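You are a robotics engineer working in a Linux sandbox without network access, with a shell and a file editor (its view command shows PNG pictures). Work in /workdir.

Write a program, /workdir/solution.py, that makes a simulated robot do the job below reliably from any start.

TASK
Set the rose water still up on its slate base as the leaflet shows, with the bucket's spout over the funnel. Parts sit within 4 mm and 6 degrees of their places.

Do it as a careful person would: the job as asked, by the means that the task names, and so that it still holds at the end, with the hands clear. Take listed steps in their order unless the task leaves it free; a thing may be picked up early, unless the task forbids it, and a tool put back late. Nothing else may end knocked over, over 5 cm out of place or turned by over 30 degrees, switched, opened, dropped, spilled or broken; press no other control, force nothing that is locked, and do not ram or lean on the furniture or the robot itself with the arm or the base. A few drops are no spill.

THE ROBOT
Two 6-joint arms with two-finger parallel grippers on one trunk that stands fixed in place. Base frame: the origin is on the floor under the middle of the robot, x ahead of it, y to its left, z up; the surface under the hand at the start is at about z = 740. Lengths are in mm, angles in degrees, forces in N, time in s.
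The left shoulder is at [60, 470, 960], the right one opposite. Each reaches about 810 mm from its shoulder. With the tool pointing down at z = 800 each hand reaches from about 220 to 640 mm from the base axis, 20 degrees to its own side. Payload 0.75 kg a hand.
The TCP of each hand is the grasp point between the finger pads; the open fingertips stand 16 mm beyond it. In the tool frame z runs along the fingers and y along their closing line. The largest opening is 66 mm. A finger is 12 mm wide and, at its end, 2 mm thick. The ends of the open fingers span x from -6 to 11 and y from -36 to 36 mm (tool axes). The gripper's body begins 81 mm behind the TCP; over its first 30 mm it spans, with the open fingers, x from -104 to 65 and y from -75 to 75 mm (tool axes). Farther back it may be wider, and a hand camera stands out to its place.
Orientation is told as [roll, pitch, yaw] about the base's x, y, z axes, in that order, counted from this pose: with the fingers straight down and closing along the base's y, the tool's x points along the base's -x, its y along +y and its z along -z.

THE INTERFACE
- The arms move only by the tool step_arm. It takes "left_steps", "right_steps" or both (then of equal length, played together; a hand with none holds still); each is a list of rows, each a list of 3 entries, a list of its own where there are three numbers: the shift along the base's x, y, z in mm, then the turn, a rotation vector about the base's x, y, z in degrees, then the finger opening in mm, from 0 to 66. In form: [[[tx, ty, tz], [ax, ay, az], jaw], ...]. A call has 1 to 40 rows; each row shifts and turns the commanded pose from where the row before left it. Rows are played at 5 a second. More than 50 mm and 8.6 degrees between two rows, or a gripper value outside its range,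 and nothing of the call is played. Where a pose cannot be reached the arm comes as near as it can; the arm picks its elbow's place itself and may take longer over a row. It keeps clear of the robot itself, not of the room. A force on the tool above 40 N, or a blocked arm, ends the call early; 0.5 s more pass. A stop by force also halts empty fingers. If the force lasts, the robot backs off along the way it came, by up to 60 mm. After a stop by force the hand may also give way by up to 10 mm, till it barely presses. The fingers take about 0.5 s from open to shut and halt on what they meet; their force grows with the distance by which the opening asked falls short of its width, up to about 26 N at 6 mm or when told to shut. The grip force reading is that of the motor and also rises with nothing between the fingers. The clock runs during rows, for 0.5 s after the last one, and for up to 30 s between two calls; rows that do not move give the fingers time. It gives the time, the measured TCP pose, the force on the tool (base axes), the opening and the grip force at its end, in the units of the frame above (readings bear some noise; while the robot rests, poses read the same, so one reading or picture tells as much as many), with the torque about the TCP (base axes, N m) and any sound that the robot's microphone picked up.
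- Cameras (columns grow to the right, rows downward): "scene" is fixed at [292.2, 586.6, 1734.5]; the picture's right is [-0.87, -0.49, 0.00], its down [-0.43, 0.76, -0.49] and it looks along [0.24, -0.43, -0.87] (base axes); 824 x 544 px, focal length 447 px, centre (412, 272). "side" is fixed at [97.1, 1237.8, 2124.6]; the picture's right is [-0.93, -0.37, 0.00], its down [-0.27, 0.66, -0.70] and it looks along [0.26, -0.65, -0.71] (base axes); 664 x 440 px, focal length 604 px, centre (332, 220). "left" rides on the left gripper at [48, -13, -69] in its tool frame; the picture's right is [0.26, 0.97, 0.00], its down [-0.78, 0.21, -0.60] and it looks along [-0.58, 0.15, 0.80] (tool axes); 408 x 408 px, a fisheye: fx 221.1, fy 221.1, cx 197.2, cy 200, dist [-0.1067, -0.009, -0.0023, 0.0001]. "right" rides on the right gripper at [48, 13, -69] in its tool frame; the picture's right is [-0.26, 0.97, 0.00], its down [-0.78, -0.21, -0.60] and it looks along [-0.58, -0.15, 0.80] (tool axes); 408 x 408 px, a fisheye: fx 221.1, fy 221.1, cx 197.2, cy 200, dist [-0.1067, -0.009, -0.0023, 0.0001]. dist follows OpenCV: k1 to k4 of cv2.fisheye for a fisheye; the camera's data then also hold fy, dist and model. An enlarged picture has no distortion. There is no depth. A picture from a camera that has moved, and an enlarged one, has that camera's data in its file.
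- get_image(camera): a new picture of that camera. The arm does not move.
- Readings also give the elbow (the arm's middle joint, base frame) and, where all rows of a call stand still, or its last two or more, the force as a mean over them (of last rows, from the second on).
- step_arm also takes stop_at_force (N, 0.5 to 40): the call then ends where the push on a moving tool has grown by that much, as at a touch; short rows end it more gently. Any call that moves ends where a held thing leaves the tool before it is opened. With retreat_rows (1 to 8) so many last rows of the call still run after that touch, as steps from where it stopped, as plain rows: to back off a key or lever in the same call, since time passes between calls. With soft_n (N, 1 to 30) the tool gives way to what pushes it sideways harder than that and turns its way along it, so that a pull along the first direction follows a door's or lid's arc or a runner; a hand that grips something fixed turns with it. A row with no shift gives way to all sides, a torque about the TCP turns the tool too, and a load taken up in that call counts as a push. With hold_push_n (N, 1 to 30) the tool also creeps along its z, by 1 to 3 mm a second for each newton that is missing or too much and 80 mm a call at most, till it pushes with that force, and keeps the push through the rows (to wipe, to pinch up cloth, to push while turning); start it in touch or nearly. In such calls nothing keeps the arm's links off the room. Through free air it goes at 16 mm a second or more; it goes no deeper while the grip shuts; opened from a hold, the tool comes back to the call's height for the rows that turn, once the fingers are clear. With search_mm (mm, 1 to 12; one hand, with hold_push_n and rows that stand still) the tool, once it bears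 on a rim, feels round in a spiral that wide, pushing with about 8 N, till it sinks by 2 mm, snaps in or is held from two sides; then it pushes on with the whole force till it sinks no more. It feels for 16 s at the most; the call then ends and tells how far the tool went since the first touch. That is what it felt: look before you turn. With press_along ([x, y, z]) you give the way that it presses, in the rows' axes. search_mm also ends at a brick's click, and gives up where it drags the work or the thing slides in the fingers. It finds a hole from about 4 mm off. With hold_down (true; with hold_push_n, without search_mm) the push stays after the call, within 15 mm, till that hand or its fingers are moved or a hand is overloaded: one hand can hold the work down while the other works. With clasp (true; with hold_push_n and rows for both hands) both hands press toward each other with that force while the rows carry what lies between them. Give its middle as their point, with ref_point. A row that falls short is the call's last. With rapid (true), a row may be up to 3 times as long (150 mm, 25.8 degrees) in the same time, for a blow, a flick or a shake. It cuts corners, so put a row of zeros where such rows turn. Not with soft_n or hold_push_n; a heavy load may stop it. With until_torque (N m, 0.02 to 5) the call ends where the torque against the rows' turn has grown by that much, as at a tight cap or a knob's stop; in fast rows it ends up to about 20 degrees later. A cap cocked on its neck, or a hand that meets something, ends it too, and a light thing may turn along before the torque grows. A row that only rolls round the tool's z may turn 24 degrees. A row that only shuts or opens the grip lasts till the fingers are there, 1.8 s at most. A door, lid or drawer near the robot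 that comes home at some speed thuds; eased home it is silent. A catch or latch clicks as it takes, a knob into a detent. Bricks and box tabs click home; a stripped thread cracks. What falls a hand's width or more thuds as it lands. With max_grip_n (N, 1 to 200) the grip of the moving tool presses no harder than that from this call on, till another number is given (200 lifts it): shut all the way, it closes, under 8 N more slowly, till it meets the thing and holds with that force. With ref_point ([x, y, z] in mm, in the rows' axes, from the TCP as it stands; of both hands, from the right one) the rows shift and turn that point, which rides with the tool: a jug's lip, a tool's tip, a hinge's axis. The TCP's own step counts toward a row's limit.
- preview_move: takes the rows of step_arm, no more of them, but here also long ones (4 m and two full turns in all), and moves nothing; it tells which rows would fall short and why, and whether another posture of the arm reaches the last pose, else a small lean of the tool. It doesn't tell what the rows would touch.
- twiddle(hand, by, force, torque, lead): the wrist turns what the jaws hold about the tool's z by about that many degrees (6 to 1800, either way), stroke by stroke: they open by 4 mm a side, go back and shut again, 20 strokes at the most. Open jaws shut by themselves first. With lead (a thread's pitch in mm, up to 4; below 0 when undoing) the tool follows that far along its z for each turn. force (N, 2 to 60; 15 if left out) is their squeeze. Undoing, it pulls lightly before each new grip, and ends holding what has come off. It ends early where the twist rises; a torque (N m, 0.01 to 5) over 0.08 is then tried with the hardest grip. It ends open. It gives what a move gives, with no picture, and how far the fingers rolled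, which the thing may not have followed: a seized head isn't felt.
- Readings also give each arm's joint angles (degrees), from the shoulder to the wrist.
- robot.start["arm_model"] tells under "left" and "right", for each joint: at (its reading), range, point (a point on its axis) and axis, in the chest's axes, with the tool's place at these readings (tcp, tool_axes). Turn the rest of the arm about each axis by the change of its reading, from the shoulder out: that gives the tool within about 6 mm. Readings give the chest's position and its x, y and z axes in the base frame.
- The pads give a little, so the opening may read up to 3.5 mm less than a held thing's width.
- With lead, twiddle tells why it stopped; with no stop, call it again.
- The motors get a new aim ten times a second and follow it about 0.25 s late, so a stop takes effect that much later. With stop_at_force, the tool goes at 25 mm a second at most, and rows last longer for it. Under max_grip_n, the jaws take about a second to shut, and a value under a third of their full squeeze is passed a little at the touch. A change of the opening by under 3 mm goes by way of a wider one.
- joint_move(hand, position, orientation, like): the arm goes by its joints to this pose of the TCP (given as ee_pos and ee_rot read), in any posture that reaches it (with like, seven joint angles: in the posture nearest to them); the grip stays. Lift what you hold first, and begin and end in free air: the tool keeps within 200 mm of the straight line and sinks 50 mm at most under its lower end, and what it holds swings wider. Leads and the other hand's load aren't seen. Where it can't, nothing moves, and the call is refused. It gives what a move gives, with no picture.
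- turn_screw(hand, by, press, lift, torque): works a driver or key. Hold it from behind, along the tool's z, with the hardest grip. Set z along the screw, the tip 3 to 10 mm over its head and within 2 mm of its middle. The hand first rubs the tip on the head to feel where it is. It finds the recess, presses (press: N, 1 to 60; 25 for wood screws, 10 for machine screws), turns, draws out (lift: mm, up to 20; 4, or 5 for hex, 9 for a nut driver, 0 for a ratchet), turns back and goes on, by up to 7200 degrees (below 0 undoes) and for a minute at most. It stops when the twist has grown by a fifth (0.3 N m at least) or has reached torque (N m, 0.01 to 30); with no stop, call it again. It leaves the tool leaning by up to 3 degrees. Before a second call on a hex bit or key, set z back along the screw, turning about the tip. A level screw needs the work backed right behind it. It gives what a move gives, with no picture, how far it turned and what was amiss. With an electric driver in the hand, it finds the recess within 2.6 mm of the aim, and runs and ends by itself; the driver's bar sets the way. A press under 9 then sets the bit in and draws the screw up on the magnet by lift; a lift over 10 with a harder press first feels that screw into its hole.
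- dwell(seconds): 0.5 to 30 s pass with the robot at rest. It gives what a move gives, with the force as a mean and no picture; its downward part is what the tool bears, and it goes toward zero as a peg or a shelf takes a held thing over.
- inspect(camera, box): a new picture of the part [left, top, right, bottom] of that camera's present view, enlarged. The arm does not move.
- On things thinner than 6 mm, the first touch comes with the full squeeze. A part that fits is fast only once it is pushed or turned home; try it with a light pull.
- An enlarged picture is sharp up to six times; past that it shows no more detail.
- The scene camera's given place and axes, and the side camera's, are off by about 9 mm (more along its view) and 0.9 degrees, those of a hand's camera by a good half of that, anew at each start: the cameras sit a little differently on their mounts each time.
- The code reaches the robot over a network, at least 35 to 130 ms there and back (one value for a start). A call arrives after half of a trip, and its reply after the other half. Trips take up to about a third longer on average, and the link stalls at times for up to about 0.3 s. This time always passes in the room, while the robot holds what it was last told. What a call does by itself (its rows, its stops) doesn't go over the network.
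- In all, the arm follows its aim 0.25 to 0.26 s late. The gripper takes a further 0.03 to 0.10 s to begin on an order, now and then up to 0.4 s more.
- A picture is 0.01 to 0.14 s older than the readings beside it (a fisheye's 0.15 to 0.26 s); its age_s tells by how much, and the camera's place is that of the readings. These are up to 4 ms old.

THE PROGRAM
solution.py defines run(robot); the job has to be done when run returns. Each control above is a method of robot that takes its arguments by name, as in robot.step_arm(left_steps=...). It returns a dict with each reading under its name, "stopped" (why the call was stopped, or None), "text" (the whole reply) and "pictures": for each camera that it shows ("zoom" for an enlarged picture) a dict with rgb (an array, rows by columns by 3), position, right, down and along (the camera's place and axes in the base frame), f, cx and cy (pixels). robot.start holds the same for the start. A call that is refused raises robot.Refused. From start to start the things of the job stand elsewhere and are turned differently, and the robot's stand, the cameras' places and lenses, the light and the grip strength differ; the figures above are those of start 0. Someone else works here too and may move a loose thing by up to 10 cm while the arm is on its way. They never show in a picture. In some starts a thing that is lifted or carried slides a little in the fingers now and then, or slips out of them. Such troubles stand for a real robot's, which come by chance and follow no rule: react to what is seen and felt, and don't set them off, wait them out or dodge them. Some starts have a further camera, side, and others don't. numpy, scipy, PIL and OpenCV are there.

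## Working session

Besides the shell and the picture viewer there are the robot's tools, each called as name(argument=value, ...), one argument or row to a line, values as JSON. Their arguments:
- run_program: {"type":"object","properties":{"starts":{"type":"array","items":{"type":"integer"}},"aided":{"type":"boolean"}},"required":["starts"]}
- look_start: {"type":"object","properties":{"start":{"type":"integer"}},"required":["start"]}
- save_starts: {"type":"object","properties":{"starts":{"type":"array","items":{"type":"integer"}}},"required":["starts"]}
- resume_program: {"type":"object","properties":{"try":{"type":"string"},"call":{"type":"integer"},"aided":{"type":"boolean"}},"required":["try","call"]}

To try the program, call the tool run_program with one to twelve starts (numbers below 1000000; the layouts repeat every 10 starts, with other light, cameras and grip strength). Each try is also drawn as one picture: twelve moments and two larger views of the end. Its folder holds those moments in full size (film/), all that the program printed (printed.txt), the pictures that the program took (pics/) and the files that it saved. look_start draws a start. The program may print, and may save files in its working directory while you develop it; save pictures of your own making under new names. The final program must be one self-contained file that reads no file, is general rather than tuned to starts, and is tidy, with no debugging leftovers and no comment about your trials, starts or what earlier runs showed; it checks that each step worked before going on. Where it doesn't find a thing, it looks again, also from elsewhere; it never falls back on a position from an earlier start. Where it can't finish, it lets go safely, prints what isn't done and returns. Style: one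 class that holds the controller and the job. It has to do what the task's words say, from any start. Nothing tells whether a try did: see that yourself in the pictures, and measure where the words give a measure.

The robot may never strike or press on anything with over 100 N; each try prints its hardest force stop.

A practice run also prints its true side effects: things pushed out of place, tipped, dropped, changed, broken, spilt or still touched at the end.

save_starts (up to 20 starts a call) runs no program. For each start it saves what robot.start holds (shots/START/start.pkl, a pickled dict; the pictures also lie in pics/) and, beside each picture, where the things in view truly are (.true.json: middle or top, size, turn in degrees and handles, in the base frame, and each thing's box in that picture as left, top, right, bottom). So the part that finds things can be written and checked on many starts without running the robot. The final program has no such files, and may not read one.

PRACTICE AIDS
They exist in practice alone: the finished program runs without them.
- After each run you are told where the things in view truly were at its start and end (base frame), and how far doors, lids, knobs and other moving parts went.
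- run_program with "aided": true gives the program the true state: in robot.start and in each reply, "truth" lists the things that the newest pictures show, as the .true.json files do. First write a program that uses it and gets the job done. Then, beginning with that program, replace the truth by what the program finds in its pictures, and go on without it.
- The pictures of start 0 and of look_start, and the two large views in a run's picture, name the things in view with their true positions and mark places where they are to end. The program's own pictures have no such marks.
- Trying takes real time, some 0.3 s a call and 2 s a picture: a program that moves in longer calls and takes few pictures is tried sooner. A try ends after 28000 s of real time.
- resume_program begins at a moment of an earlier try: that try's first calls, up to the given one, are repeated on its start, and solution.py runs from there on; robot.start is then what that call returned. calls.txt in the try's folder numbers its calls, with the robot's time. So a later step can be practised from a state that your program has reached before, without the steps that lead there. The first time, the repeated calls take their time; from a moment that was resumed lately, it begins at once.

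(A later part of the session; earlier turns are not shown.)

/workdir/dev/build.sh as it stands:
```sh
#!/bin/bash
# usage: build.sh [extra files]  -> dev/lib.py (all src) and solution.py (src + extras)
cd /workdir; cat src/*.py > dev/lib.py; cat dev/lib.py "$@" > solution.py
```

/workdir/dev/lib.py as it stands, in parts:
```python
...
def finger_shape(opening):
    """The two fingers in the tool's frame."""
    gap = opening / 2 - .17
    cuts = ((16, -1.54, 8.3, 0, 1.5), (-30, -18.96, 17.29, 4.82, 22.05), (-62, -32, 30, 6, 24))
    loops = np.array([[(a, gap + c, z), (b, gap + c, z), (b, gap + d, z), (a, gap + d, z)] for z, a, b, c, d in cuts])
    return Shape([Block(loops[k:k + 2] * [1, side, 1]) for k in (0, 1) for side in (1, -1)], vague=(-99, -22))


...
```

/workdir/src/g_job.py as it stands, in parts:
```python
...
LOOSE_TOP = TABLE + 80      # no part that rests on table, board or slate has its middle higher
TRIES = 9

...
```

```bash
cd /workdir; cat src/e_scene.py
```

```text
# ----------------------------------------------------------------------- scene

AREA = np.array([(260, -700), (880, 700)])
GOOD_FIT, GOOD_FIND, SURE_FIND, GOOD_HUE = .33, .5, .68, .085
MOUNTING = spread((8, 8, 14), 1)


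def on_table(places, margin):
    return np.all((places[:, :2] > AREA[0] + margin) & (places[:, :2] < AREA[1]), 1)


def behind_eye(points):
    return points[:, 2] < 0


def behind_balls(eye, covers, points):
    """Which points the balls that cover some arms hide from the eye."""
    centres, radii = np.concatenate([c[0] for c, _ in covers]) - eye, .9 * np.concatenate([r for _, r in covers])
    along = unit(points - eye) @ centres.T
    return np.any((np.sum(centres ** 2, 1) - along ** 2 < radii ** 2) & (along > 0)
                  & (along < norm(points - eye)[:, None]), 1)


class Scene:
    """All that is believed about cameras, arms and things, and how pictures change it.

    `misses` tells for each camera how often it has lately failed to see things that ought to stay put.
    """

    def __init__(self, start):
        self.belief, self.lenses = Filter(), start["pictures"]
        self.arms = [Arm(self.belief, name, start) for name in ("left", "right")]
        self.fixed = [name for name in ("scene", "side") if name in self.lenses]
        self.cameras = {name: Node(self.belief, None, camera_pose(self.lenses[name]), MOUNTING) for name in self.fixed}
        self.cameras.update({arm.name: arm.camera for arm in self.arms})
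        self.things = {kind.name: Thing(self.belief, kind) for kind in list_kinds()}
        self.parts = [thing for thing in self.things.values() if thing.kind.on]
        self.misses = Counter()

    def known(self, but=()):
        return [thing for thing in self.things.values() if thing.known and thing not in but]

    def other(self, arm):
        return self.arms[arm is self.arms[0]]

    def supports(self, thing):
        return [self.things[name] for name in thing.kind.on]

    def parts_after(self, thing):
        return self.parts[self.parts.index(thing) + 1:]

    @contextmanager
    def foreseen(self, thing, moves):
        """For a while, has the scene as it will be when a thing's turn comes, with some parts moved to other poses."""
        present = [(part.parent, part.local, part.known) for part in self.parts]
        for part in self.parts:
            if part in moves or thing in self.parts_after(part) and not part.seated:
                part.parent, part.local, part.known = None, moves.get(part, self.seat(part)), True
        yield
        for part, state in zip(self.parts, present):
            part.parent, part.local, part.known = state

    def ground(self, points, but=()):
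        """The height of the table, board or slate under each point."""
        heights = np.full(len(points), TABLE)
        for thing in self.known([*self.parts, *but]):
            heights[thing.covers(points)] = TABLE + thing.shape.solids[0].grid[..., 2].max()
        return heights

    def remoteness(self, places):
        """How far places are from the nearer shoulder, as seen from above."""
        return np.min([norm((places - arm.shoulder[:3, 3])[..., :2]) for arm in self.arms], 0)

    def out_of_the_way(self, places):
        """Which places on the table lie under or behind the leaflet, or too far from both shoulders."""
        leaflet = self.things["leaflet"]
        x, y, _ = apply(inverse(leaflet.pose), places).T
        return (self.remoteness(places) > 820) | (leaflet.known & (np.abs(x) < leaflet.shape.half[0]) & (y > 5))

    def topmost(self, thing):
        """The last of the parts that are piled on a thing, or the thing itself if it is free to be lifted."""
        sweep = np.vstack([apply(shift(EZ * height) @ thing.pose, thing.kind.skin) for height in range(4, 40, 4)])
        for part in [part for part in self.parts_after(thing) if part.known]:
            points = apply(part.pose, part.kind.skin)
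            if np.all(points[:, 2] > self.ground(points) + 6):
                if np.any(part.shape.distance(apply(inverse(part.pose), sweep)) < 0):
                    return self.topmost(part)
        return thing

    def sockets(self, thing):
        """Where the feet of a thing belong."""
        return np.array([apply(self.things[name].pose, np.array(point)) for name, point in thing.kind.on.items()])

    def seat(self, thing):
        """Where a thing belongs: upright, and along the slate or from one of its sockets to the other."""
        sockets = self.sockets(thing)
        x, y, _ = sockets[1] - sockets[0] if len(sockets) > 1 else self.things["slate"].pose[:3, 0]
        return frame(turn(EZ * np.arctan2(y, x)), sockets.mean(0))

    @staticmethod
    def offset(thing, goal):
        """How far the feet of a thing are beside and above the goal, and by what angle it is turned from it."""
        kind, pose = thing.kind, thing.pose
        goal = max(goal @ kind.turns, key=lambda turned: turned[:3, 0] @ pose[:3, 0])
        miss = apply(pose, kind.feet) - apply(goal, kind.feet)
        angles = angle_between(pose[:3, :3].T, goal[:3, :3].T)
        return norm(miss[:, :2]).max(), miss[:, 2].max(), angles.max() if kind.keyed else angles[2]

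    def is_home(self, thing):
        """Whether a thing is believed to sit in its socket, with a margin to what the job allows."""
        aside, height, lean = self.offset(thing, self.seat(thing))
        return aside < 3 and -5 < height < 3.5 and lean < 4.5 * DEG

    def is_sunk(self, thing):
        """Whether a loose part is believed so deep in the ground that something else must have been taken for it."""
        points = apply(thing.pose, thing.kind.core.point[::9])
        return thing in self.parts and thing.parent is None and points[:, 2].min() < self.ground(points).min() - 13

    def doubt(self, thing, node, point):
        """The standard error of a point of a thing as seen from another frame, in its worst direction."""
        rows = (thing.jacobian(point) - node.jacobian(point))[:3]
        return np.sqrt(np.linalg.eigvalsh(rows @ self.belief.covariance @ rows.T)[-1])

    def note_resting(self, thing):
        """Takes in that a loose thing touches the flat under it, and stands upright if it nearly does."""
        def touching():
            points = apply(thing.pose, thing.shape.point[::3])
            gaps = points[:, 2] - self.ground(points)
            return thing.jacobian(points[np.argmin(gaps)])[2:3], -gaps.min(keepdims=True), np.array([[.8 ** 2]])

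        def standing():
            return thing.jacobian(thing.centre)[3:5], cross(thing.pose[:3, 2], EZ)[:2], np.eye(2) * (.8 * DEG) ** 2

        if thing.kind.broad_footed and norm(standing()[1]) < 6 * DEG and self.belief.surprise(*standing()) < 12:
            self.belief.update(standing)
        if abs(touching()[1][0]) < 4.5:
            self.belief.update(touching)

    def note_pinched(self, thing, arm):
        """Takes in that the fingers have shut on a thing: they hold it midway, square to their closing line."""
        def measure():
            site, tool = thing.pose @ arm.grip.site, arm.tool.pose
            closing, rows = tool[:3, 1], thing.jacobian(site[:3, 3]) - arm.tool.jacobian(site[:3, 3])
            return (np.array([closing @ rows[:3], cross(site[:3, 2], closing) @ rows[3:]]),
                    -np.array([site[:3, 3] - tool[:3, 3], site[:3, 2]]) @ closing, np.diag([.5, 1.5 * DEG]) ** 2)
        axes = both(arm.tool.pose[:3, :3])
        thing.hand_to(arm.tool, axes @ spread((1.5, 5, 1.5), 5) @ axes.T)
        self.belief.update(measure)

    def note_seated(self, thing):
        """Takes in that a thing stands upright in its socket."""
        support = self.supports(thing)[0]

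        def measure():
            socket, pose = self.sockets(thing)[0], thing.pose
            foot, own = apply(pose, thing.kind.feet), thing.jacobian(socket)
            return (np.vstack([(own - support.jacobian(socket))[:3], own[3:5]]),
                    np.r_[socket - foot[np.argmin(norm(foot - socket))], cross(pose[:3, 2], EZ)[:2]],
                    spread((.8, .8, .5), .5)[:5, :5])
        thing.hand_to(support, spread(.01, .01))
        self.belief.update(measure)
        thing.seated = True

    def window(self, name, points, margin):
        """The part of a camera's picture that shows the points with a margin in mm, or None."""
        lens, points = self.lenses[name], apply(inverse(self.cameras[name].pose), points)
        size, middle = np.array(lens["rgb"].shape[1::-1]), np.array([lens["cx"], lens["cy"]])
        scale, widest = 1 / np.maximum(points[:, 2], 1), np.inf
        if lens.get("model") == "fisheye":
            angles = np.r_[angle_between(points, EZ).clip(0, 70 * DEG), 60 * DEG]
            radii = angles * np.polyval(np.r_[lens["dist"][::-1], 1], angles ** 2)
            scale, widest = radii[:-1] / (norm(points[:, :2]) + 1e-9), radii[-1] * lens["f"]
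        pixels = lens["f"] * points[:, :2] * scale[:, None]
        keep = np.all((pixels > -middle) & (pixels < size - middle), 1)
        keep &= (norm(pixels) < .95 * widest) & (points[:, 2] > 20)
        if not keep.any():
            return None
        pixels, pad = pixels[keep], margin * lens["f"] / norm(points[keep])[:, None]
        low, high = (pixels - pad).min(0), (pixels + pad).max(0)
        half = np.clip(high - low, size / 6, size) / 2
        corners = np.clip((low + high) / 2, half - middle, size - middle - half) + np.outer([-1, 1], half)
        farthest = np.abs(corners).max(0)
        farthest *= min(1, widest / norm(farthest))
        corners = np.clip(corners, -farthest, farthest) + middle
        return corners.round().astype(int).ravel().tolist() if np.all(corners[1] - corners[0] > 20) else None

    def in_sight(self, name, thing):
        """The points of a thing that nothing else hides from a camera."""
        camera, points = self.cameras[name], apply(thing.pose, thing.kind.skin)
        return points[~self.screen(camera.pose[:3, 3], [thing], self.carrier(camera))(points)]

    def carrier(self, camera):
        """The arm that a camera rides on, or None."""
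        return next((arm for arm in self.arms if arm.camera is camera), None)

    def screen(self, eye, but=(), behind=None, arms=None):
        """A test for which points are hidden from an eye, which may ride `behind` the fingers of an arm.

        A point that is believed under the ground counts as seen where its ray meets the ground.
        """
        bodies = [(thing.shape, inverse(thing.pose), -.3 if thing.parent is None else .3) for thing in self.known(but)]
        if behind:
            bodies.append((finger_shape(round(behind.opening)), inverse(behind.tool.pose), 1))
        covers = [arm.balls(arm.joints[None], round(arm.opening)) for arm in arms or self.arms if arm is not behind]

        def hidden(points):
            rays, found = unit(points - eye), behind_balls(eye, covers, points)
            sunk = np.maximum(self.ground(points, but) - points[:, 2], 0)
            points = points - rays * (sunk / np.maximum(-rays[:, 2], .2))[:, None]
            for shape, into, margin in bodies:
                middle = shape.centre - apply(into, eye)
                if np.any(norm(cross(rays @ into[:3, :3].T, middle)) < shape.radius):
                    found[~found] = shape.hides(apply(into, points[~found]), apply(into, eye), margin)
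            return found
        return hidden

    def screen_of(self, picture, thing):
        """The same for a picture, with points in its camera's frame."""
        pose = picture.camera.pose
        hidden = self.screen(pose[:3, 3], [thing], self.carrier(picture.camera))
        return lambda points: hidden(apply(pose, points))

    def relative(self, node, shape, camera):
        """A node's pose in a camera's frame, and how the filter's errors move it there."""
        view, pivot = inverse(camera.pose), apply(node.pose, shape.centre)
        return view @ node.pose, both(view[:3, :3]) @ (node.jacobian(pivot) - camera.jacobian(pivot))

    def measurement(self, node, shape, camera, fit, floor):
        """The fit as the filter takes it in; `floor` is what it cannot know, however clear the edges."""
        values, axes = np.linalg.eigh(fit.information + 1e-6 * np.eye(6))
        root = np.sqrt(values)[:, None] * axes.T

        def measure():
            pose, jacobian = self.relative(node, shape, camera)
            twist = twist_between(pose, fit.pose, apply(pose, shape.centre))
            miss = root @ twist + axes.T @ fit.pull / np.sqrt(values)
            return root @ jacobian, miss, np.eye(6) + root @ floor @ root.T
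        return measure

    def take_in(self, thing, picture, fit):
        """Corrects the beliefs by a fit. One that they cannot explain is dropped, or if clear, the thing has moved."""
        kind, centre = thing.kind, apply(fit.pose, thing.shape.centre)
        rough = np.hypot(kind.rough, .6 * centre[2] / picture.f) * (1 + 10 * max(0, .58 - fit.quality))
        floor = spread(rough, max(1.5 * rough / kind.shape.radius / DEG, .08))
        floor[:3, :3] += np.outer(centre, centre) * (rough / kind.shape.radius) ** 2
        if kind.detail or not kind.fold:
            shown = detail_seen(picture, kind, fit.pose, self.screen_of(picture, thing)) if kind.detail else 0
            floor[3:, 3:] += np.outer(fit.pose[:3, 2], fit.pose[:3, 2]) * (.1 * DEG / max(shown, 2e-4)) ** 2
        surprise = self.belief.surprise(*self.measurement(thing, thing.shape, picture.camera, fit, floor)())
        if surprise > 25:
            if min(fit.quality + .1, fit.share) < (.7 if thing.seated or not kind.on else .55):
                return False
            thing.loosen(spread(6, 5) if kind.on else spread((10, 10, .1), (.02, .02, 3)))
        elif surprise > 9:
            floor *= (surprise / 9) ** 2
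        self.belief.update(self.measurement(thing, thing.shape, picture.camera, fit, floor))
        if kind.on and thing.parent is None:
            self.note_resting(thing)
        return True

    def track(self, picture, thing, slack=2.0, bar=GOOD_FIT):
        """Looks for a thing about where it is believed: True if seen, False if not, None if that cannot be told."""
        guess, jacobian = self.relative(thing, thing.shape, picture.camera)
        radius = thing.shape.radius
        least, small = min(.14, 10 / radius), radius * picture.f < 18 * apply(guess, thing.shape.centre)[2]
        if small or picture.shows(apply(guess, thing.kind.skin)).mean() < least:
            return None
        leeway = 1.5 * jacobian @ self.belief.covariance @ jacobian.T + spread(slack, min(slack, 100 * slack / radius))
        fit = fit_near(picture, thing.shape, guess, leeway, self.screen_of(picture, thing))
        seen = fit.share > least and fit.quality > bar + .25 * max(0, .6 - fit.share)
        seen = seen and self.take_in(thing, picture, fit) and not self.is_sunk(thing)
        if fit.share > .4 and (thing.seated or thing.name == "slate"):
            self.misses[picture.camera] += .25 * ((not seen) - self.misses[picture.camera])
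        if not seen:
            return False if fit.share > .6 else None
        thing.evidence[picture.camera] = max(thing.evidence[picture.camera], fit.quality)
        if thing.kind.detail:
            self.check_turn(picture, thing, fit.pose)
        if thing.kind.flip is not None and thing.parent is None and picture.camera.parent and fit.share > .7:
            self.check_ends(picture, thing, fit)
        return True

    def check_turn(self, picture, thing, pose):
        """Turns a thing about its axis if its detail is seen elsewhere than it is believed."""
        hidden, spins = self.screen_of(picture, thing), turns_about_z(np.arange(0, 360, 3))
        if detail_seen(picture, thing.kind, pose, hidden) > .1:
            thing.turn_seen = True
        else:
            scores = [detail_seen(picture, thing.kind, turned, hidden) for turned in pose @ spins]
            if max(scores) > .16:
                thing.put(thing.pose @ spins[np.argmax(scores)], spread(2, 3), picture.camera, thing.parent)

    def check_ends(self, picture, thing, fit):
        """Turns a thing end for end if it could rest so, and fits clearly better."""
        if apply(thing.pose @ thing.kind.flip, thing.shape.centre)[2] < thing.centre[2] - 20:
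            return
        other = fit_near(picture, thing.shape, fit.pose @ thing.kind.flip, spread(2, 2), self.screen_of(picture, thing))
        if other.quality > max(fit.quality + .08, GOOD_FIND):
            thing.put(picture.camera.pose @ other.pose, spread(2, 2), picture.camera)

    def find_fingers(self, arm, shots):
        """Whether pictures of a hand's own fingers, each with their shape at the time, show where its camera sits.

        The silhouettes, which lack the fingers' inner edges, suggest places; the one that suits all pictures is taken.
        """
        trials = []
        for (picture, shape), scale in product(shots, (1, 3)):
            guess, jacobian = self.relative(arm.tool, shape, arm.camera)
            leeway = scale * jacobian @ self.belief.covariance @ jacobian.T
            fit = fit_near(picture.silhouettes, shape, guess, leeway, behind_eye, 12)
            if fit.quality > 0:
                trials.append([Fit(*shot, fit.pose, spread(1.5, .5), behind_eye, fit.pose) for shot in shots])
        best = max(trials, key=lambda fits: sum(fit.quality for fit in fits), default=[])
        good = [(fit, shape) for fit, (_, shape) in zip(best, shots) if fit.quality > GOOD_FIND]
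        for fit, shape in good if len(good) > 1 else ():
            self.belief.update(self.measurement(arm.tool, shape, arm.camera, fit, spread(.5, .5)))
        return len(good) > 1

    def explain(self, picture):
        """Takes the edges of all that is known out of the picture, so that searches see only the rest."""
        mask = np.zeros(picture.rgb.shape[:2], "u1")
        for thing in [thing for thing in self.known() if thing not in picture.explained]:
            pose = inverse(picture.camera.pose) @ thing.pose
            picture.explained.add(thing)
            if picture.shows(apply(pose, thing.kind.skin)).any():
                fit = Fit(picture, thing.shape, pose, spread(3, 1), behind_eye, pose)
                pose = fit.pose if fit.quality > GOOD_FIT else pose
                for pixel in np.clip(Outline(picture, thing.shape, pose, None, 900).pixels, -99, 9999).astype(int):
                    cv2.circle(mask, pixel.tolist(), 2, 1, -1)
                for solid in thing.shape.solids:
                    if solid.grid[..., 2].max() > (0 if thing.kind.on else 50) and not isinstance(solid, Tube):
                        corners = np.clip(picture.pixels(apply(pose, solid.grid)), -9999, 9999)
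                        cv2.fillConvexPoly(mask, cv2.convexHull(corners.reshape(-1, 2).astype("i4")), 1)
        if mask.any():
            picture.erase(mask > 0)

    def peaks(self, picture, thing, level):
        """The poses in a picture's patch of table that best meet a thing's edges, in sight and of about its hue."""
        kind, view, hidden = thing.kind, inverse(picture.camera.pose), self.screen_of(picture, thing)
        (x, y), (deep, wide) = picture.patch
        step = 3 if kind.on else 9
        places = grid_of(np.arange(x - deep, x + deep, step), np.arange(y - wide, y + wide, step), TABLE)
        places, rests = places[on_table(places, 0 if kind.on else 60)], kind.rests(level)
        places[:, 2] = self.ground(places) if kind.on else TABLE
        middles = apply(view, places + EZ * apply(rests[0], kind.core.centre)[2])
        keep = picture.shows(middles) & ~(self.out_of_the_way(places) & bool(kind.on))
        keep &= sum(norm((places - denied)[:, :2]) < 70 for denied in thing.denials) < 2 + bool(picture.camera.parent)
        if kind.on and keep.any():
            keep[keep] = picture.busy(middles[keep], kind.core.radius)
        if not keep.any():
            return
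        places = places[keep]
        scores, best = scan(picture, kind.core, rests, places)
        for _ in range(10):
            peak = np.argmax(scores)
            rest = shift(places[peak]) @ rests[best[peak]]
            if scores[peak] < .14:
                return
            if hidden(apply(view @ rest, kind.skin[::1 + len(kind.skin) // 100])).mean() < .65:
                if picture.colour_miss(kind.core, view @ rest, hidden) < 2 * GOOD_HUE:
                    yield scores[peak], rest, picture
            scores[norm(places - places[peak]) < .4 * kind.core.radius] = -1

    def candidates(self, pictures, thing, level):
        """Fits of a thing at rest anywhere in the pictures, with what each is worth."""
        kind = thing.kind
        peaks = [peak for picture in pictures for peak in islice(self.peaks(picture, thing, level), 4)]
        peaks.sort(key=lambda peak: -peak[0])
        thing.hints += [rest[:3, 3] for score, rest, _ in peaks[:1] if score > .3]
        for score, rest, picture in peaks[:4]:
            view, hidden, detail = inverse(picture.camera.pose), self.screen_of(picture, thing), 0
            if score < .65 * peaks[0][0]:
                return
            leeway = spread((3, 3, 5), 8) if kind.on else spread((8, 8, .2), (.05, .05, 3))
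            doubt = picture.camera.jacobian(rest[:3, 3])[2:5]
            leeway[2:5, 2:5] += doubt @ self.belief.covariance @ doubt.T
            axes = both(view[:3, :3])
            fit = fit_near(picture, kind.core, view @ rest, axes @ leeway @ axes.T, hidden, 1)
            if fit.quality > GOOD_FIT and fit.share > .45 and fit.pose[:3, 2] @ (view @ rest)[:3, 2] > np.cos(32 * DEG):
                if kind.core is not kind.shape:
                    detail, spin = best_spin(picture, kind, fit.pose)
                    rest, fit.pose = rest @ spin, fit.pose @ spin
                miss = picture.colour_miss(kind.shape, fit.pose, hidden)
                if miss < GOOD_HUE + .3 * max(0, fit.quality - .55):
                    worth = (fit.quality - .2 - miss + 2 * detail) * np.sqrt(fit.share * min(kind.shape.radius, 50))
                    yield worth, thing, picture, rest, fit

    def discover(self, pictures, things, level, bar):
        """Finds things in the pictures and gives each in turn; the clearest come first and keep others off.

        A thing that covers few pixels cannot fit sharply, so less is asked of it.
        """
        things = [thing for thing in things if not thing.known and thing.kind.rests(level)]
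        for picture in pictures if things else ():
            self.explain(picture)
        found = [one for thing in things for one in self.candidates(pictures, thing, level)]
        for _, thing, picture, rest, fit in sorted(found, key=lambda one: -one[0]):
            pose = picture.camera.pose @ fit.pose
            least = bar - .01 * max(0, 26 - thing.shape.radius * picture.f / fit.pose[2, 3])
            if thing.known or fit.quality < least or self.clashes(thing, pose):
                continue
            fit = Fit(picture, thing.shape, fit.pose, spread(2, 2), self.screen_of(picture, thing), fit.pose)
            if fit.quality < .8 * least or fit.share < .4:
                continue
            if thing.kind.on:
                points = apply(pose, thing.kind.skin)
                thing.put(shift(EZ * np.max(self.ground(points) - points[:, 2])) @ pose, spread((40, 40, 5), 15))
            else:
                thing.put(rest, spread((60, 60, .2), (.04, .04, 20)))
            thing.known = self.take_in(thing, picture, fit)
            if thing.known:
                yield thing

    def clashes(self, thing, pose):
        """Whether the thing at this pose would stand in another one."""
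        points = apply(pose, thing.kind.skin)
        for other in self.known([thing]):
            if thing.kind.on and other.kind.on:
                mine = np.mean(other.shape.distance(apply(inverse(other.pose), points)) < 3)
                theirs = np.mean(thing.shape.distance(apply(inverse(pose) @ other.pose, other.kind.skin)) < 3)
                if max(mine, theirs) > .3:
                    return True
            elif not thing.kind.on and not other.kind.on:
                if other.covers(.6 * points + .4 * apply(pose, thing.shape.centre)).any():
                    return True
        return False
```

```bash
cd /workdir; cat src/c_estimate.py; cat dev/wrap.py; cat dev/final.py
```

```text
# ------------------------------------------------------------------ estimation
# Cameras, arms and things are frames in one tree. One Kalman filter holds the errors of them all.

class Filter:
    """The joint covariance of the errors of all its members."""

    def __init__(self):
        self.members, self.covariance = [], np.zeros((0, 0))

    def enrol(self, member, covariance):
        """Takes in a member with `absorb`; gives its slice of the state."""
        first = len(self.covariance)
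        self.covariance = block_diag(self.covariance, covariance)
        self.members.append(member)
        return slice(first, len(self.covariance))

    def surprise(self, jacobian, miss, noise):
        """The squared size of a measurement's miss, in standard errors."""
        return miss @ np.linalg.solve(jacobian @ self.covariance @ jacobian.T + noise, miss)

    def update(self, measure):
        """Takes in a measurement; `measure` gives its jacobian, miss and noise at the present estimate."""
        moved = np.zeros(len(self.covariance))
        for _ in range(2):
            jacobian, miss, noise = measure()
            shared = self.covariance @ jacobian.T
            gain = shared @ np.linalg.inv(jacobian @ shared + noise)
            step = gain @ (miss + jacobian @ moved) - moved
            moved += step
            for member in self.members:
                member.absorb(step[member.slot])
        shrunk = self.covariance - gain @ shared.T
        self.covariance = (shrunk + shrunk.T) / 2

    def redefine(self, slot, rows, noise):
        """From now on the errors in the slot are `rows` times the present state, plus noise."""
        self.covariance[slot] = rows @ self.covariance
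        self.covariance[:, slot] = self.covariance @ rows.T
        self.covariance[slot, slot] += noise


class Node:
    """A frame with an uncertain pose in its parent; its error is a twist in its own axes."""

    def __init__(self, belief, parent, local, covariance):
        self.belief, self.parent, self.local = belief, parent, local
        self.slot = belief.enrol(self, covariance)

    @property
    def pose(self):
        return self.parent.pose @ self.local if self.parent else self.local

    def absorb(self, error):
        self.local = self.local @ frame(turn(error[3:]), error[:3])

    def loosen(self, covariance):
        self.belief.covariance[self.slot, self.slot] += covariance

    def inherited(self, pivot):
        return self.parent.jacobian(pivot) if self.parent else np.zeros((6, len(self.belief.covariance)))

    def own(self, pivot):
        pose = self.pose
        return lever(pivot - pose[:3, 3]) @ both(pose[:3, :3])

    def jacobian(self, pivot):
        """How the filter's errors move this frame, as a twist in base axes about the pivot."""
        rows = self.inherited(pivot)
        rows[:, self.slot] = self.own(pivot)
        return rows


class Thing(Node):
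    """A part or a piece of furniture.

    `tried` holds the hand poses at which it has been pinched so far, `hints` the places that looked like it,
    `denials` those where a close look did not find it, and `evidence` how well each camera has seen it.
    """

    def __init__(self, belief, kind):
        super().__init__(belief, None, np.eye(4), np.eye(6))
        self.kind, self.name, self.shape = kind, kind.name, kind.shape
        self.known = self.seated = self.turn_seen = False
        self.tried, self.hints, self.denials, self.evidence = [], [], [], Counter()

    @property
    def centre(self):
        return apply(self.pose, self.shape.centre)

    def covers(self, points):
        """Which points lie over the slab that a piece of furniture stands on."""
        x, y, _ = apply(inverse(self.pose), points).T
        return self.shape.solids[0].distance(x, y, np.ones_like(x)) < 0

    def put(self, pose, covariance, beside=None, parent=None):
        """Believes the thing at the pose, with the errors of the node `beside` and more of its own."""
        self.parent, self.known, self.turn_seen = parent, True, False
        self.local = inverse(parent.pose) @ pose if parent else pose
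        centre = self.centre
        rows, back = self.inherited(centre), np.linalg.inv(self.own(centre))
        rows = (beside.jacobian(centre) if beside else 0) - rows
        self.belief.redefine(self.slot, back @ rows, back @ covariance @ back.T)

    def confirm(self, there):
        """Takes in whether a close look has left the thing where it was believed."""
        self.denials += [] if there else [self.centre]
        self.known = bool(there)

    def hand_to(self, parent, covariance):
        """Leaves the thing where it is and lets it ride with another parent, or with none."""
        pose, centre = self.pose, self.centre
        rows, back = self.jacobian(centre), np.linalg.inv(self.own(centre))
        self.parent, self.local = parent, inverse(parent.pose) @ pose if parent else pose
        self.belief.redefine(self.slot, back @ (rows - self.inherited(centre)), back @ covariance @ back.T)

    def loosen(self, covariance):
        self.hand_to(self.parent, covariance)


# ------------------------------------------------------------------------ arms
# Joints: waist, shoulder, elbow, forearm roll, wrist pitch, wrist roll, in radians.

DOWN = np.diag([-1.0, 1, -1])
UPPER_ARM, FOREARM, HAND = np.array([60.0, 0, 300]), 300.0, 199.7
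LOWEST = np.array([-120, -60, 20, -168, 6, -170]) * DEG
HIGHEST = np.array([120, 70.5, 165, 168, 120, 170]) * DEG
MIDDLE = np.array([0, 10, 90, 0, 60, 0]) * DEG
OPEN, FINGER_BALLS, ARM_BALLS = 66.0, 54, 11


def links(joints):
    """Elbows, wrists and tool poses for rows of joint angles, in the shoulder's frame."""
    upper = about("ZY", joints[:, :2])
    fore = about("ZY", np.c_[joints[:, 0], joints[:, 1] + joints[:, 2]])
    hand = fore @ about("ZYZ", joints[:, 3:])
    elbow = upper @ UPPER_ARM
    wrist = elbow + FOREARM * fore[:, :, 2]
    return elbow, wrist, frames(hand, wrist + HAND * hand[:, :, 2])


def joints_for(tools):
    """Joint angles with elbow and wrist bent forward; out of reach, the elbow reads below its range."""
    wrist = tools[:, :3, 3] - HAND * tools[:, :3, 2]
    waist, out, upper = np.arctan2(wrist[:, 1], wrist[:, 0]), norm(wrist[:, :2]), norm(UPPER_ARM)
    bend = np.arccos(np.clip((norm(wrist) ** 2 - upper ** 2 - FOREARM ** 2) / (2 * upper * FOREARM), -1, 1))
    lean = np.arctan2(out, wrist[:, 2]) - np.arctan2(FOREARM * np.sin(bend), upper + FOREARM * np.cos(bend))
    crook = np.arctan2(UPPER_ARM[0], UPPER_ARM[2])
    w = about("ZY", np.c_[waist, lean + bend]).transpose(0, 2, 1) @ tools[:, :3, :3]
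    return np.c_[waist, lean - crook, bend + crook, np.arctan2(w[:, 1, 2], w[:, 0, 2]),
                 np.arccos(np.clip(w[:, 2, 2], -1, 1)), np.arctan2(w[:, 2, 1], -w[:, 2, 0])]


def in_range(joints, margin=0.0):
    return np.all((joints > LOWEST + margin) & (joints < HIGHEST - margin), axis=-1)


@lru_cache(8)
def finger_shape(opening):
    """The two fingers in the tool's frame."""
    gap = opening / 2 - .17
    cuts = ((16, -1.54, 8.3, 0, 1.5), (-30, -18.96, 17.29, 4.82, 22.05), (-62, -32, 30, 6, 24))
    loops = np.array([[(a, gap + c, z), (b, gap + c, z), (b, gap + d, z), (a, gap + d, z)] for z, a, b, c, d in cuts])
    return Shape([Block(loops[k:k + 2] * [1, side, 1]) for k in (0, 1) for side in (1, -1)], vague=(-99, -22))


@lru_cache(16)
def hand_balls(opening, side):
    """Balls (x, y, z, radius) in the tool's frame: FINGER_BALLS over the fingers, then those over the rest."""
    cuts = ((14.8, -2, 8.6, 1.2, 1.2), (10, -4, 9.6, 2.4, 1.9), (4, -6, 10.8, 4.2, 2.9), (-4, -9, 12.2, 6.4, 4.3),
            (-14, -13, 14.2, 9.2, 6), (-26, -17.5, 16.6, 12.6, 8.2), (-41, -23, 22, 14.5, 9.5),
            (-57, -29, 30, 16, 11), (-70, -22, 22, 17, 12))
    fingers = [(x, sign * (opening / 2 + y), z, r) for z, low, high, y, r in cuts
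               for x in np.linspace(low + r, high - r, 3) for sign in (1, -1)]
    rail = [(x, y, -90, 20) for x in (-9, 9) for y in range(-60, 61, 20)]
    housing = [(-80, y, -121, 32) for y in (-16, 16)] + [(-45, 0, -128, 22)]
    lens = [(55, -15 * side, -84, 17), (32, -10 * side, -88, 12)]
    return np.array(fingers + rail + housing + lens + [(0, 0, -122, 38), (0, 0, -152, 42), (0, 0, -190, 48)])


class Arm(Node):
    """One arm: what its motors read and were told, and where that truly puts its hand.

    It is `adrift` while the aim that its motors hold is not known.
    """

    wander, mounting = spread(.6, .13), spread((3.5, 3.5, 7.5), .4)

    def __init__(self, belief, name, reply):
        self.name, self.side = name, 1 if name == "left" else -1
        self.shoulder = shift((60, 470 * self.side, 960))
        self.faults = np.zeros((3, 6))
        sizes = np.r_[1.2, 1.2, 1.2, 2.2, 2.2, 2.2, np.full(6, .4), 0, .7, .7, 0, .7, 0] * DEG
        super().__init__(belief, Node(belief, None, self.shoulder, spread(6, .5)), np.eye(4), np.diag(sizes ** 2))
        self.tool = Node(belief, self, np.eye(4), self.wander)
        picture = reply["pictures"][name]
        self.camera = Node(belief, self.tool, inverse(self.read_pose(reply)) @ camera_pose(picture), self.mounting)
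        self.joints = self.aim = joints_for((inverse(self.shoulder) @ self.read_pose(reply))[None])[0]
        self.bias, self.adrift = np.zeros(6), True
        self.jaw = self.opening = OPEN
        self.held = self.grip = self.origin = None
        self.read(reply)

    def read_pose(self, reply):
        rotation = Rotation.from_euler("xyz", reply[self.name + "_ee_rot"], degrees=True).as_matrix()
        return frame(rotation @ DOWN, reply[self.name + "_ee_pos"])

    def read(self, reply):
        """Takes new readings. The small errors that no term explains change as the hand moves."""
        before, now = links(self.joints[None])[2][0], inverse(self.shoulder) @ self.read_pose(reply)
        self.joints, self.opening = joints_for(now[None])[0], reply[self.name + "_grip_width"]
        if reply[self.name + "_joint angles"][5] < 0:
            self.joints[3:] = self.joints[3:] * [1, -1, 1] - np.pi * np.sign(self.joints[3:]) * [1, 0, 1]
        gone = twist_between(before, now, before[:3, 3])
        kept = np.exp(-norm(gone[:3]) / 300 - norm(gone[3:]) / (40 * DEG) - .015)
        self.absorb(np.zeros(18))
        slot, local = self.tool.slot, self.tool.local
        self.tool.local = frame(turn(kept * turn_vector(local[:3, :3])), kept * local[:3, 3])
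        self.belief.redefine(slot, kept * np.eye(len(self.belief.covariance))[slot], (1 - kept ** 2) * self.wander)

    @staticmethod
    def terms(joints):
        """What each joint's error is made of: a constant, its angle, and the lever of the load on it."""
        elbow, wrist, tools = links(joints)
        out = np.c_[np.cos(joints[:, 0]), np.sin(joints[:, 0]), np.zeros(len(joints))]
        levers = np.zeros_like(joints)
        for joint, point in ((1, 0), (2, elbow), (4, wrist)):
            levers[:, joint] = np.sum((tools[:, :3, 3] - point) * out, 1) / 600
        return np.stack([np.ones_like(joints), joints - MIDDLE, levers], 1)

    def true_joints(self, joints):
        return joints + np.sum(self.terms(joints) * self.faults, 1)

    def true_links(self, joints):
        base, (elbow, wrist, tools) = self.parent.pose, links(self.true_joints(joints))
        return apply(base, elbow), apply(base, wrist), base @ tools @ self.tool.local

    def solve(self, tools):
        """The readings at which the hand truly has these poses."""
        joints = goal = joints_for(inverse(self.parent.pose) @ tools @ inverse(self.tool.local))
        for _ in range(2):
            joints = goal - np.sum(self.terms(joints) * self.faults, 1)
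        return joints

    def within_reach(self, tool):
        """The hand's pose, leant a little about the foot of what it holds if the arm is too short for it."""
        pivot = (tool @ self.held.local if self.held else tool)[:3, 3]
        lean = np.r_[0, 0, 0, unit(cross(pivot - self.shoulder[:3, 3], EZ))]
        tools = np.array([nudge(tool, angle * lean, pivot) for angle in np.linspace(0, 4 * DEG, 17)])
        _, shoulder, elbow = self.solve(tools).T[:3]
        return tools[np.argmax(np.minimum(HIGHEST[1] - shoulder, elbow - LOWEST[2]).clip(None, DEG))]

    def aim_for(self, joints, way=0):
        """The aim that holds the arm's weight at a posture, and overcomes each joint's friction in its `way`."""
        elbow, wrist, tool = (link[0] for link in links(joints[None]))
        out = np.array([np.cos(joints[0]), np.sin(joints[0]), 0])
        elbow, wrist, tool = elbow @ out, wrist @ out, tool[:3, 3] @ out
        loads = np.array([1, (.25 * elbow + .55 * wrist + .2 * tool) / 500, (.7 * wrist + .3 * tool - elbow) / 350,
                          1, (tool - wrist) / 200, 1])
        friction = np.maximum(np.abs(loads) * [.33, .86, .48, .14, .12, .25], .12)
        return joints + self.bias + (way * friction - loads * [0, 1.55, .52, 0, .22, 0]) * DEG

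    def absorb(self, error):
        self.faults = self.faults + error.reshape(3, 6)
        self.local = links(self.true_joints(self.joints[None]))[2][0]

    def balls(self, joints, opening):
        """Centres for each row of joints, and radii, of balls that cover fingers, hand and arm, in that order."""
        elbow, wrist, tools = self.true_links(joints)
        hand, shoulder = hand_balls(opening, self.side), self.parent.pose[:3, 3]
        fore = [wrist + share * (elbow - wrist) for share in np.linspace(.1, 1, 7)]
        upper = [elbow + share * (shoulder - elbow) for share in (.2, .4, .6, .8)]
        centres = hand[:, :3] @ tools[:, :3, :3].transpose(0, 2, 1) + tools[:, None, :3, 3]
        return np.concatenate([centres, np.stack(fore + upper, 1)], 1), np.r_[hand[:, 3], [46] * 4, [58] * 3, [66] * 4]

    def turns(self, pivot):
        """The twist about the pivot that each joint gives the hand."""
        base, joints = self.parent.pose, self.true_joints(self.joints[None])
        elbow, wrist, tool = (link[0] for link in links(joints))
        across, along = turn(EZ * joints[0, 0]) @ EY, unit(wrist - elbow)
        axes = np.array([EZ, across, across, along, turn(along * joints[0, 3]) @ across, tool[:3, 2]]) @ base[:3, :3].T
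        points = apply(base, np.array([0 * EZ, 0 * EZ, elbow, wrist, wrist, wrist]))
        return np.c_[cross(axes, pivot - points), axes].T

    def own(self, pivot):
        return (self.turns(pivot)[:, None] * self.terms(self.joints[None])[0]).reshape(6, -1)


def camera_pose(picture):
    axes = np.array([picture["right"], picture["down"], picture["along"]], float).T
    return frame(Rotation.from_matrix(axes).as_matrix(), picture["position"])


# ---- dev wrapper
import os, sys, types, pickle, time, json, glob, traceback
np.set_printoptions(precision=1, suppress=True, linewidth=200)
CONF = json.load(open('/workdir/dev/conf.json'))
START = int(os.getcwd().split('start')[-1])
LOG = open('log.txt', 'w', buffering=1)
T0 = time.time(); REC = open('rec.pkl', 'wb')
def log(*a): print('%4.0f/%3.0f' % (time.time() - T0, time.process_time()), *a, file=LOG)
KINDS = list_kinds(); list_kinds = lambda: KINDS
class Pk(pickle.Pickler):
    def persistent_id(s, o):
        if isinstance(o, Kind): return ('k', KINDS.index(o))
        if isinstance(o, Shape): return ('s', [k.shape for k in KINDS].index(o))
        if isinstance(o, Spy): return ('r', 0)
class Upk(pickle.Unpickler):
    def persistent_load(s, p): return KINDS[p[1]] if p[0] == 'k' else KINDS[p[1]].shape if p[0] == 's' else s.robot
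    def find_class(s, m, n): return globals()[n] if n in globals() and not m.startswith(('numpy', 'scipy')) else super().find_class(m, n)
class Spy:
    def __init__(s, r): s.r, s.start, s.Refused, s.n = r, r.start, r.Refused, 0
    def __getattr__(s, name):
        def call(**k):
            s.n += 1
            try: rep = getattr(s.r, name)(**k)
            except s.Refused as e: log('REFUSED', name, e); raise
            REC.write(pickle.dumps((s.n, name, k, {a: ({c: {x: y for x, y in p.items() if x != 'rgb'} for c, p in b.items()} if a == 'pictures' else b) for a, b in rep.items() if a != 'text'}))); REC.flush()
            if name in ('step_arm', 'joint_move'):
                h = k.get('hand') or ('left' if 'left_steps' in k else 'right'); rows = k.get(h + '_steps', [])
                log(f'#{s.n} {h[0]} rows {len(rows)} pos', np.array(rep[h + '_ee_pos']), 'F', np.array(rep[h + '_ft_force']), 'w', rep[h + '_grip_width'], rep['stopped'] or '', [l for l in rep.get('text', '').split('\n') if 'ound' in l or 'heard' in l] or '')
            return rep
        return call
CUR = dict(pic=None, im=None, name='', line='')
def flush_pic():
    if CUR['im'] is not None: cv2.imwrite(f"ov/{CUR['name']}.jpg", CUR['im']); log('  ' + CUR['name'], CUR['line'])
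    CUR.update(pic=None, im=None, line='')
def mark(pic, fit, ok):
    if CUR['pic'] is not pic:
        flush_pic(); CUR.update(pic=pic, im=pic.rgb[:, :, ::-1].copy(), name=pic.tag)
    if fit is not None and hasattr(fit, 'outline'):
        for a, b in fit.outline.pixels.astype(int):
            if 0 <= a < pic.size[0] and 0 <= b < pic.size[1]: CUR['im'][b, a] = (0, 255, 0) if ok else (0, 0, 255)
_track, _fingers, _near, _take, _surprise, LAST = Scene.track, Scene.find_fingers, fit_near, Scene.take_in, Filter.surprise, {}
def fit_near(*a):
    f = LAST['fit'] = _near(*a)
    if hasattr(f, 'pose'): f.outline = Outline(a[0], a[1], f.pose, a[4], 170)
    return f
def surprise(s, *a):
    x = _surprise(s, *a); LAST.setdefault('x', x); return x
def take_in(s, t, pic, fit):
    LAST.pop('x', 0); ok = _take(s, t, pic, fit); fit.surprise = LAST['x']
    if ok: t.quality = fit.quality
    return ok
Filter.surprise, Scene.take_in = surprise, take_in
def track(s, pic, t, *a):
    LAST['fit'] = None; was = t.centre; ok = _track(s, pic, t, *a); f = LAST['fit']
    mark(pic, f, ok)
    if f is not None: CUR['line'] += ' | %s %s q%.2f s%.2f' % (t.name[:7], {True: '+', False: '-', None: '?'}[ok], f.quality, f.share) + (' x%.0f d%.1f' % (f.surprise, norm(t.centre - was)) if hasattr(f, 'surprise') else '')
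    return ok
def fingers(s, arm, shots):
    ok = _fingers(s, arm, shots); P = inverse(arm.camera.local)
    for pic, shape in shots:
        f = Fit(pic, shape, P, spread(.3, .1), behind_eye, P); f.outline = Outline(pic, shape, P, behind_eye, 170); mark(pic, f, ok); CUR['line'] += ' fingers q%.2f cam %s' % (f.quality, arm.camera.local[:3, 3])
    return ok
Scene.track, Scene.find_fingers = track, fingers
def _init(s, text): Exception.__init__(s, text); flush_pic(); log('>> TROUBLE', text)
Trouble.__init__ = _init
_disc = Scene.discover
def discover(s, pics, things, level, bar):
    for t in _disc(s, pics, things, level, bar):
        text = f'found {t.name} L{level} {t.centre} tilt {np.degrees(np.arccos(t.pose[2, 2])):.0f} q{t.quality:.2f}'
        yield t
        flush_pic(); log('>>', text, '->', t.known, '%.2f' % t.quality)
Scene.discover = discover
def dkey(n):
    if 'board' in n: return n.replace(' parts', '')
    return next(k for k in ('slate', 'stand', 'pot', 'burner', 'wick holder', 'sieve', 'column', 'basket', 'dome', 'bottle', 'funnel', 'pillar', 'bucket', 'coil', 'pipe', '') if k in n)
class Dev(StillBuilder):
    def trace(s, text): flush_pic(); log('>>', text)
    def photograph(s, name, box, patch=None):
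        p = super().photograph(name, box, patch); p.tag = '%04d_%s' % (s.robot.n, name); return p
    def save(s, tag):
        with open(f'ck_{tag}.pkl', 'wb') as f: Pk(f).dump((s.robot.n, s.__dict__))
        s.trace(f'CHECKPOINT {tag} call {s.robot.n}')
    def report(s):
        tr = {dkey(t['name']): t for f in glob.glob(f'/workdir/shots/{START % 10}/pics/*.true.json') for t in json.load(open(f))['things']}; out = []
        for n, t in s.scene.things.items():
            if not t.known: out.append(n + ' MISSING'); continue
            if n not in tr: log(n, t.centre); continue
            P = apply(t.pose, t.shape.point); e = (P.min(0) + P.max(0)) / 2 - tr[n]['centre'] if tr[n]['tilt'] > 2 else t.centre - tr[n]['centre']
            tilt = np.degrees(np.arccos(t.pose[2, 2])); log(n, e, 'tilt %.0f/%.0f' % (tilt, tr[n]['tilt']))
            if norm(e) > 22 or abs(tilt - tr[n]['tilt']) > 6: out.append('%s %s t%.0f/%.0f' % (n, e, tilt, tr[n]['tilt']))
        print('survey %.0fs cpu %.0f' % (time.time() - T0, time.process_time()), out)
    def align(s, name):
        s.trace('ALIGN ' + name); super().align(name)
    def survey(s):
        if not getattr(s, 'surveyed', False): super().survey(); s.surveyed = True; s.report()
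        for n in CONF.get('force', {}).get(str(START % 10), []):
            t = s.scene.things[n]; was = t.centre; s.save('rake' + n[:4])
            try: s.review(s.scene.things['pipe']); s.look_closely(t); s.draw_near(t)
            except Trouble as e: print(e); s.recover()
            s.review(t); print('raked', n, was, t.centre - was, 'tilt %.0f pipe tilt %.0f' % tuple(np.degrees(np.arccos([t.pose[2, 2], s.scene.things['pipe'].pose[2, 2]]))))
        if START in CONF.get('ends', []):
            t = s.scene.things['wick holder']; s.look_closely(t); Dev.planned = t.pose.copy()
            spot, first = next(s.planner.stopovers(t, [g for g in grips_for(t.kind, True) if g.width == 27], t.pose[:3, :3]))
            try: s.pick(t, *first[1:]); s.set_down(first[1], spot); print('by ends', spot[:3, 3], t.centre, t.known)
            except Trouble as e: print(e); s.recover()
        for n, tilts in CONF.get('topple', {}).get(str(START), []):
            t = s.scene.things[n]
            for tilt in tilts:
                try:
                    s.review(t); s.look_closely(t); Dev.planned = t.pose.copy()
                    opts = [o for tight in (False, True) for o in islice(s.planner.stopovers(t, grips_for(t.kind, tight), turn(EX * tilt * DEG)), 6)]
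                    if not opts: print('cannot topple', n, tilt); break
                    spot, first = max(opts, key=lambda o: o[1][0]); s.pick(t, *first[1:]); s.set_down(first[1], spot); s.review(t)
                    print('toppled', n, tilt, t.centre, t.known, 'tilt %.0f' % np.degrees(np.arccos(t.pose[2, 2])))
                except Trouble as e: print(e); s.recover()
        if CONF.get('stop') == 'survey': raise Trouble('dev stop')
    def install(s, t):
        tag = t.name.split()[0]; k = s.__dict__.setdefault('cks', Counter()); k[tag] += 1
        s.save(tag + (str(k[tag]) if k[tag] > 1 else ''))
        if t.name == CONF.get('stop') or time.time() - T0 > CONF.get('limit', 1e9): raise KeyError('dev stop')
        super().install(t)
    def look_at_seat(s, name, t, *a):
        seen = super().look_at_seat(name, t, *a); o = s.scene.offset(t, s.scene.seat(t)); w = sys._getframe(1).f_locals.get('wanted')
        s.trace(('check' if a else f'wanted {w:.1f}' if w is not None else 'far') + f' aside {o[0]:.1f} height {o[1]:.1f} lean {o[2] / DEG:.1f} seen {seen}'); return seen
    def check_still(s):
        super().check_still(); s.trace('STILL ' + ' '.join('%s %.1f/%.1f/%.1f' % (t.name[:4], *(np.array(s.scene.offset(t, s.scene.seat(t))) * [1, 1, 1 / DEG])) for t in s.scene.parts if t.seated))
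    def pick(s, t, arm, grip, tool):
        s.trace(f'PICK {t.name} {arm.name} width {grip.width} tilt {grip.tilt / DEG:.0f} cost {grip.cost:.1f} at {t.centre} q {arm.solve(tool[None])[0] / DEG}')
        super().pick(t, arm, grip, tool)
        own = inverse(tool) @ s.planned; d = twist_between(own, t.local, apply(own, grip.site[:3, 3]))
        s.trace(f'in hand: shift {d[:3]} turn {d[3:] / DEG} width {arm.opening}')
_plan = Planner.next_move
def plan(s, t):
    r = _plan(s, t); Dev.planned = r and r[0].pose.copy(); log('planned', t.name, 'NOTHING' if r is None else (r[0].name, None if r[4] is None else r[4][:3, 3])); return r
Planner.next_move = plan
_haul = Planner.haul
def haul(s, t, p):
    r = _haul(s, t, p); Dev.planned = p.pose.copy(); log('haul', t.name, t.centre, r and (r[0][:3, 3], r[0][:3, 0], r[0][:3, 2], r[1], r[2].name, None if r[5] is None else r[5][:3, 3])); return r
Planner.haul = haul
_ends = Scene.check_ends
def ends(s, pic, t, fit):
    was = t.pose; _ends(s, pic, t, fit); log('ends', t.name, 'q%.2f other %.2f' % (fit.quality, LAST['fit'].quality), 'FLIPPED' * int(was[:3, 2] @ t.pose[:3, 2] < 0)); LAST['fit'] = fit
Scene.check_ends = ends
def patch(b):
    b.planner.__dict__.setdefault('open', set()); b.scene.__dict__.setdefault('misses', Counter())
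    for t in b.scene.things.values(): t.__dict__.setdefault('hints', []); t.__dict__.setdefault('tried', []); t.__dict__.setdefault('denials', []); t.__dict__.setdefault('evidence', Counter())
def run(robot):
    os.makedirs('ov', exist_ok=True); robot = Spy(robot)
    m = types.ModuleType(__name__); m.__dict__.update(globals()); sys.modules[__name__] = m
    if CONF.get('resume'):
        u = Upk(open(CONF['resume'] if isinstance(CONF['resume'], str) else CONF['resume'][str(START)], 'rb')); u.robot = robot; robot.n, d = u.load(); b = Dev.__new__(Dev); b.__dict__ = d
        patch(b)
    else: b = Dev(robot); pickle.dump(robot.start, open('start.pkl', 'wb'))
    try: b.run()
    except Exception: traceback.print_exc(limit=-3)
    flush_pic(); print('end %.0fs cpu %.0f calls %d seated' % (time.time() - T0, time.process_time(), robot.n), sum(t.seated for t in b.scene.parts))


def run(robot):
    StillBuilder(robot).run()
```

```bash
cd /workdir; cat runs/037_start1666/printed.txt | head -30; grep -n "funnel" runs/037_start1666/log.txt | grep -E "found|TROUBLE|CHECK|PICK" | cut -c1-170 | head -60
```

```text
survey 83s cpu 17 ['funnel [272.1 623.   20.6] t25/63']
The still is set up.
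end 720s cpu 85 calls 644 seated 14
42:  27/  8 >> found funnel L1 [ 281.9 -364.4  763.2] tilt 60 q0.60 -> True 0.49
84:  64/ 12 >> found funnel L1 [686.6 644.  754.1] tilt 60 q0.39 -> False 0.39
86:  65/ 12 >> found funnel L1 [667.5 648.8 754.4] tilt 65 q0.41 -> False 0.41
91:  72/ 14 >> found funnel L1 [549.3 -94.4 775.1] tilt 47 q0.39 -> False 0.39
101:  83/ 17 >> found funnel L2 [550.  173.2 770. ] tilt 27 q0.46 -> True 0.70
128:  91/ 18 >> found funnel L2 [539.1  16.6 757.4] tilt 48 q0.58 -> False 0.58
143: 110/ 24 >> found funnel L1 [ 305.7 -466.5  753.5] tilt 62 q0.57 -> True 0.57
669: 526/ 64 >> CHECKPOINT funnel call 457
672: 528/ 65 >> PICK funnel right width 44 tilt -60 cost 1.2 at [ 307.  -466.4  753.8] q [ -0.4   9.3 146.7   4.9  22.6 -27.9]
```

```bash
cd /workdir; sed -i 's/^TRIES = 9$/TRIES = 14/' src/g_job.py; dev/build.sh dev/wrap.py; awk 'length>120' dev/lib.py; export OMP_NUM_THREADS=1 OPENBLAS_NUM_THREADS=1; cd dev; python -c "
import lib
s=lib.finger_shape(24); print(s.point.shape, s.true.sum(), s.point[s.true].min(0), s.point[s.true].max(0)); print(lib.product)"
```

```text
(1004, 3) 256 [-15.81472222 -30.16958333 -21.69444444] [15.62042857 30.16958333 16.        ]
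<class 'itertools.product'>
```

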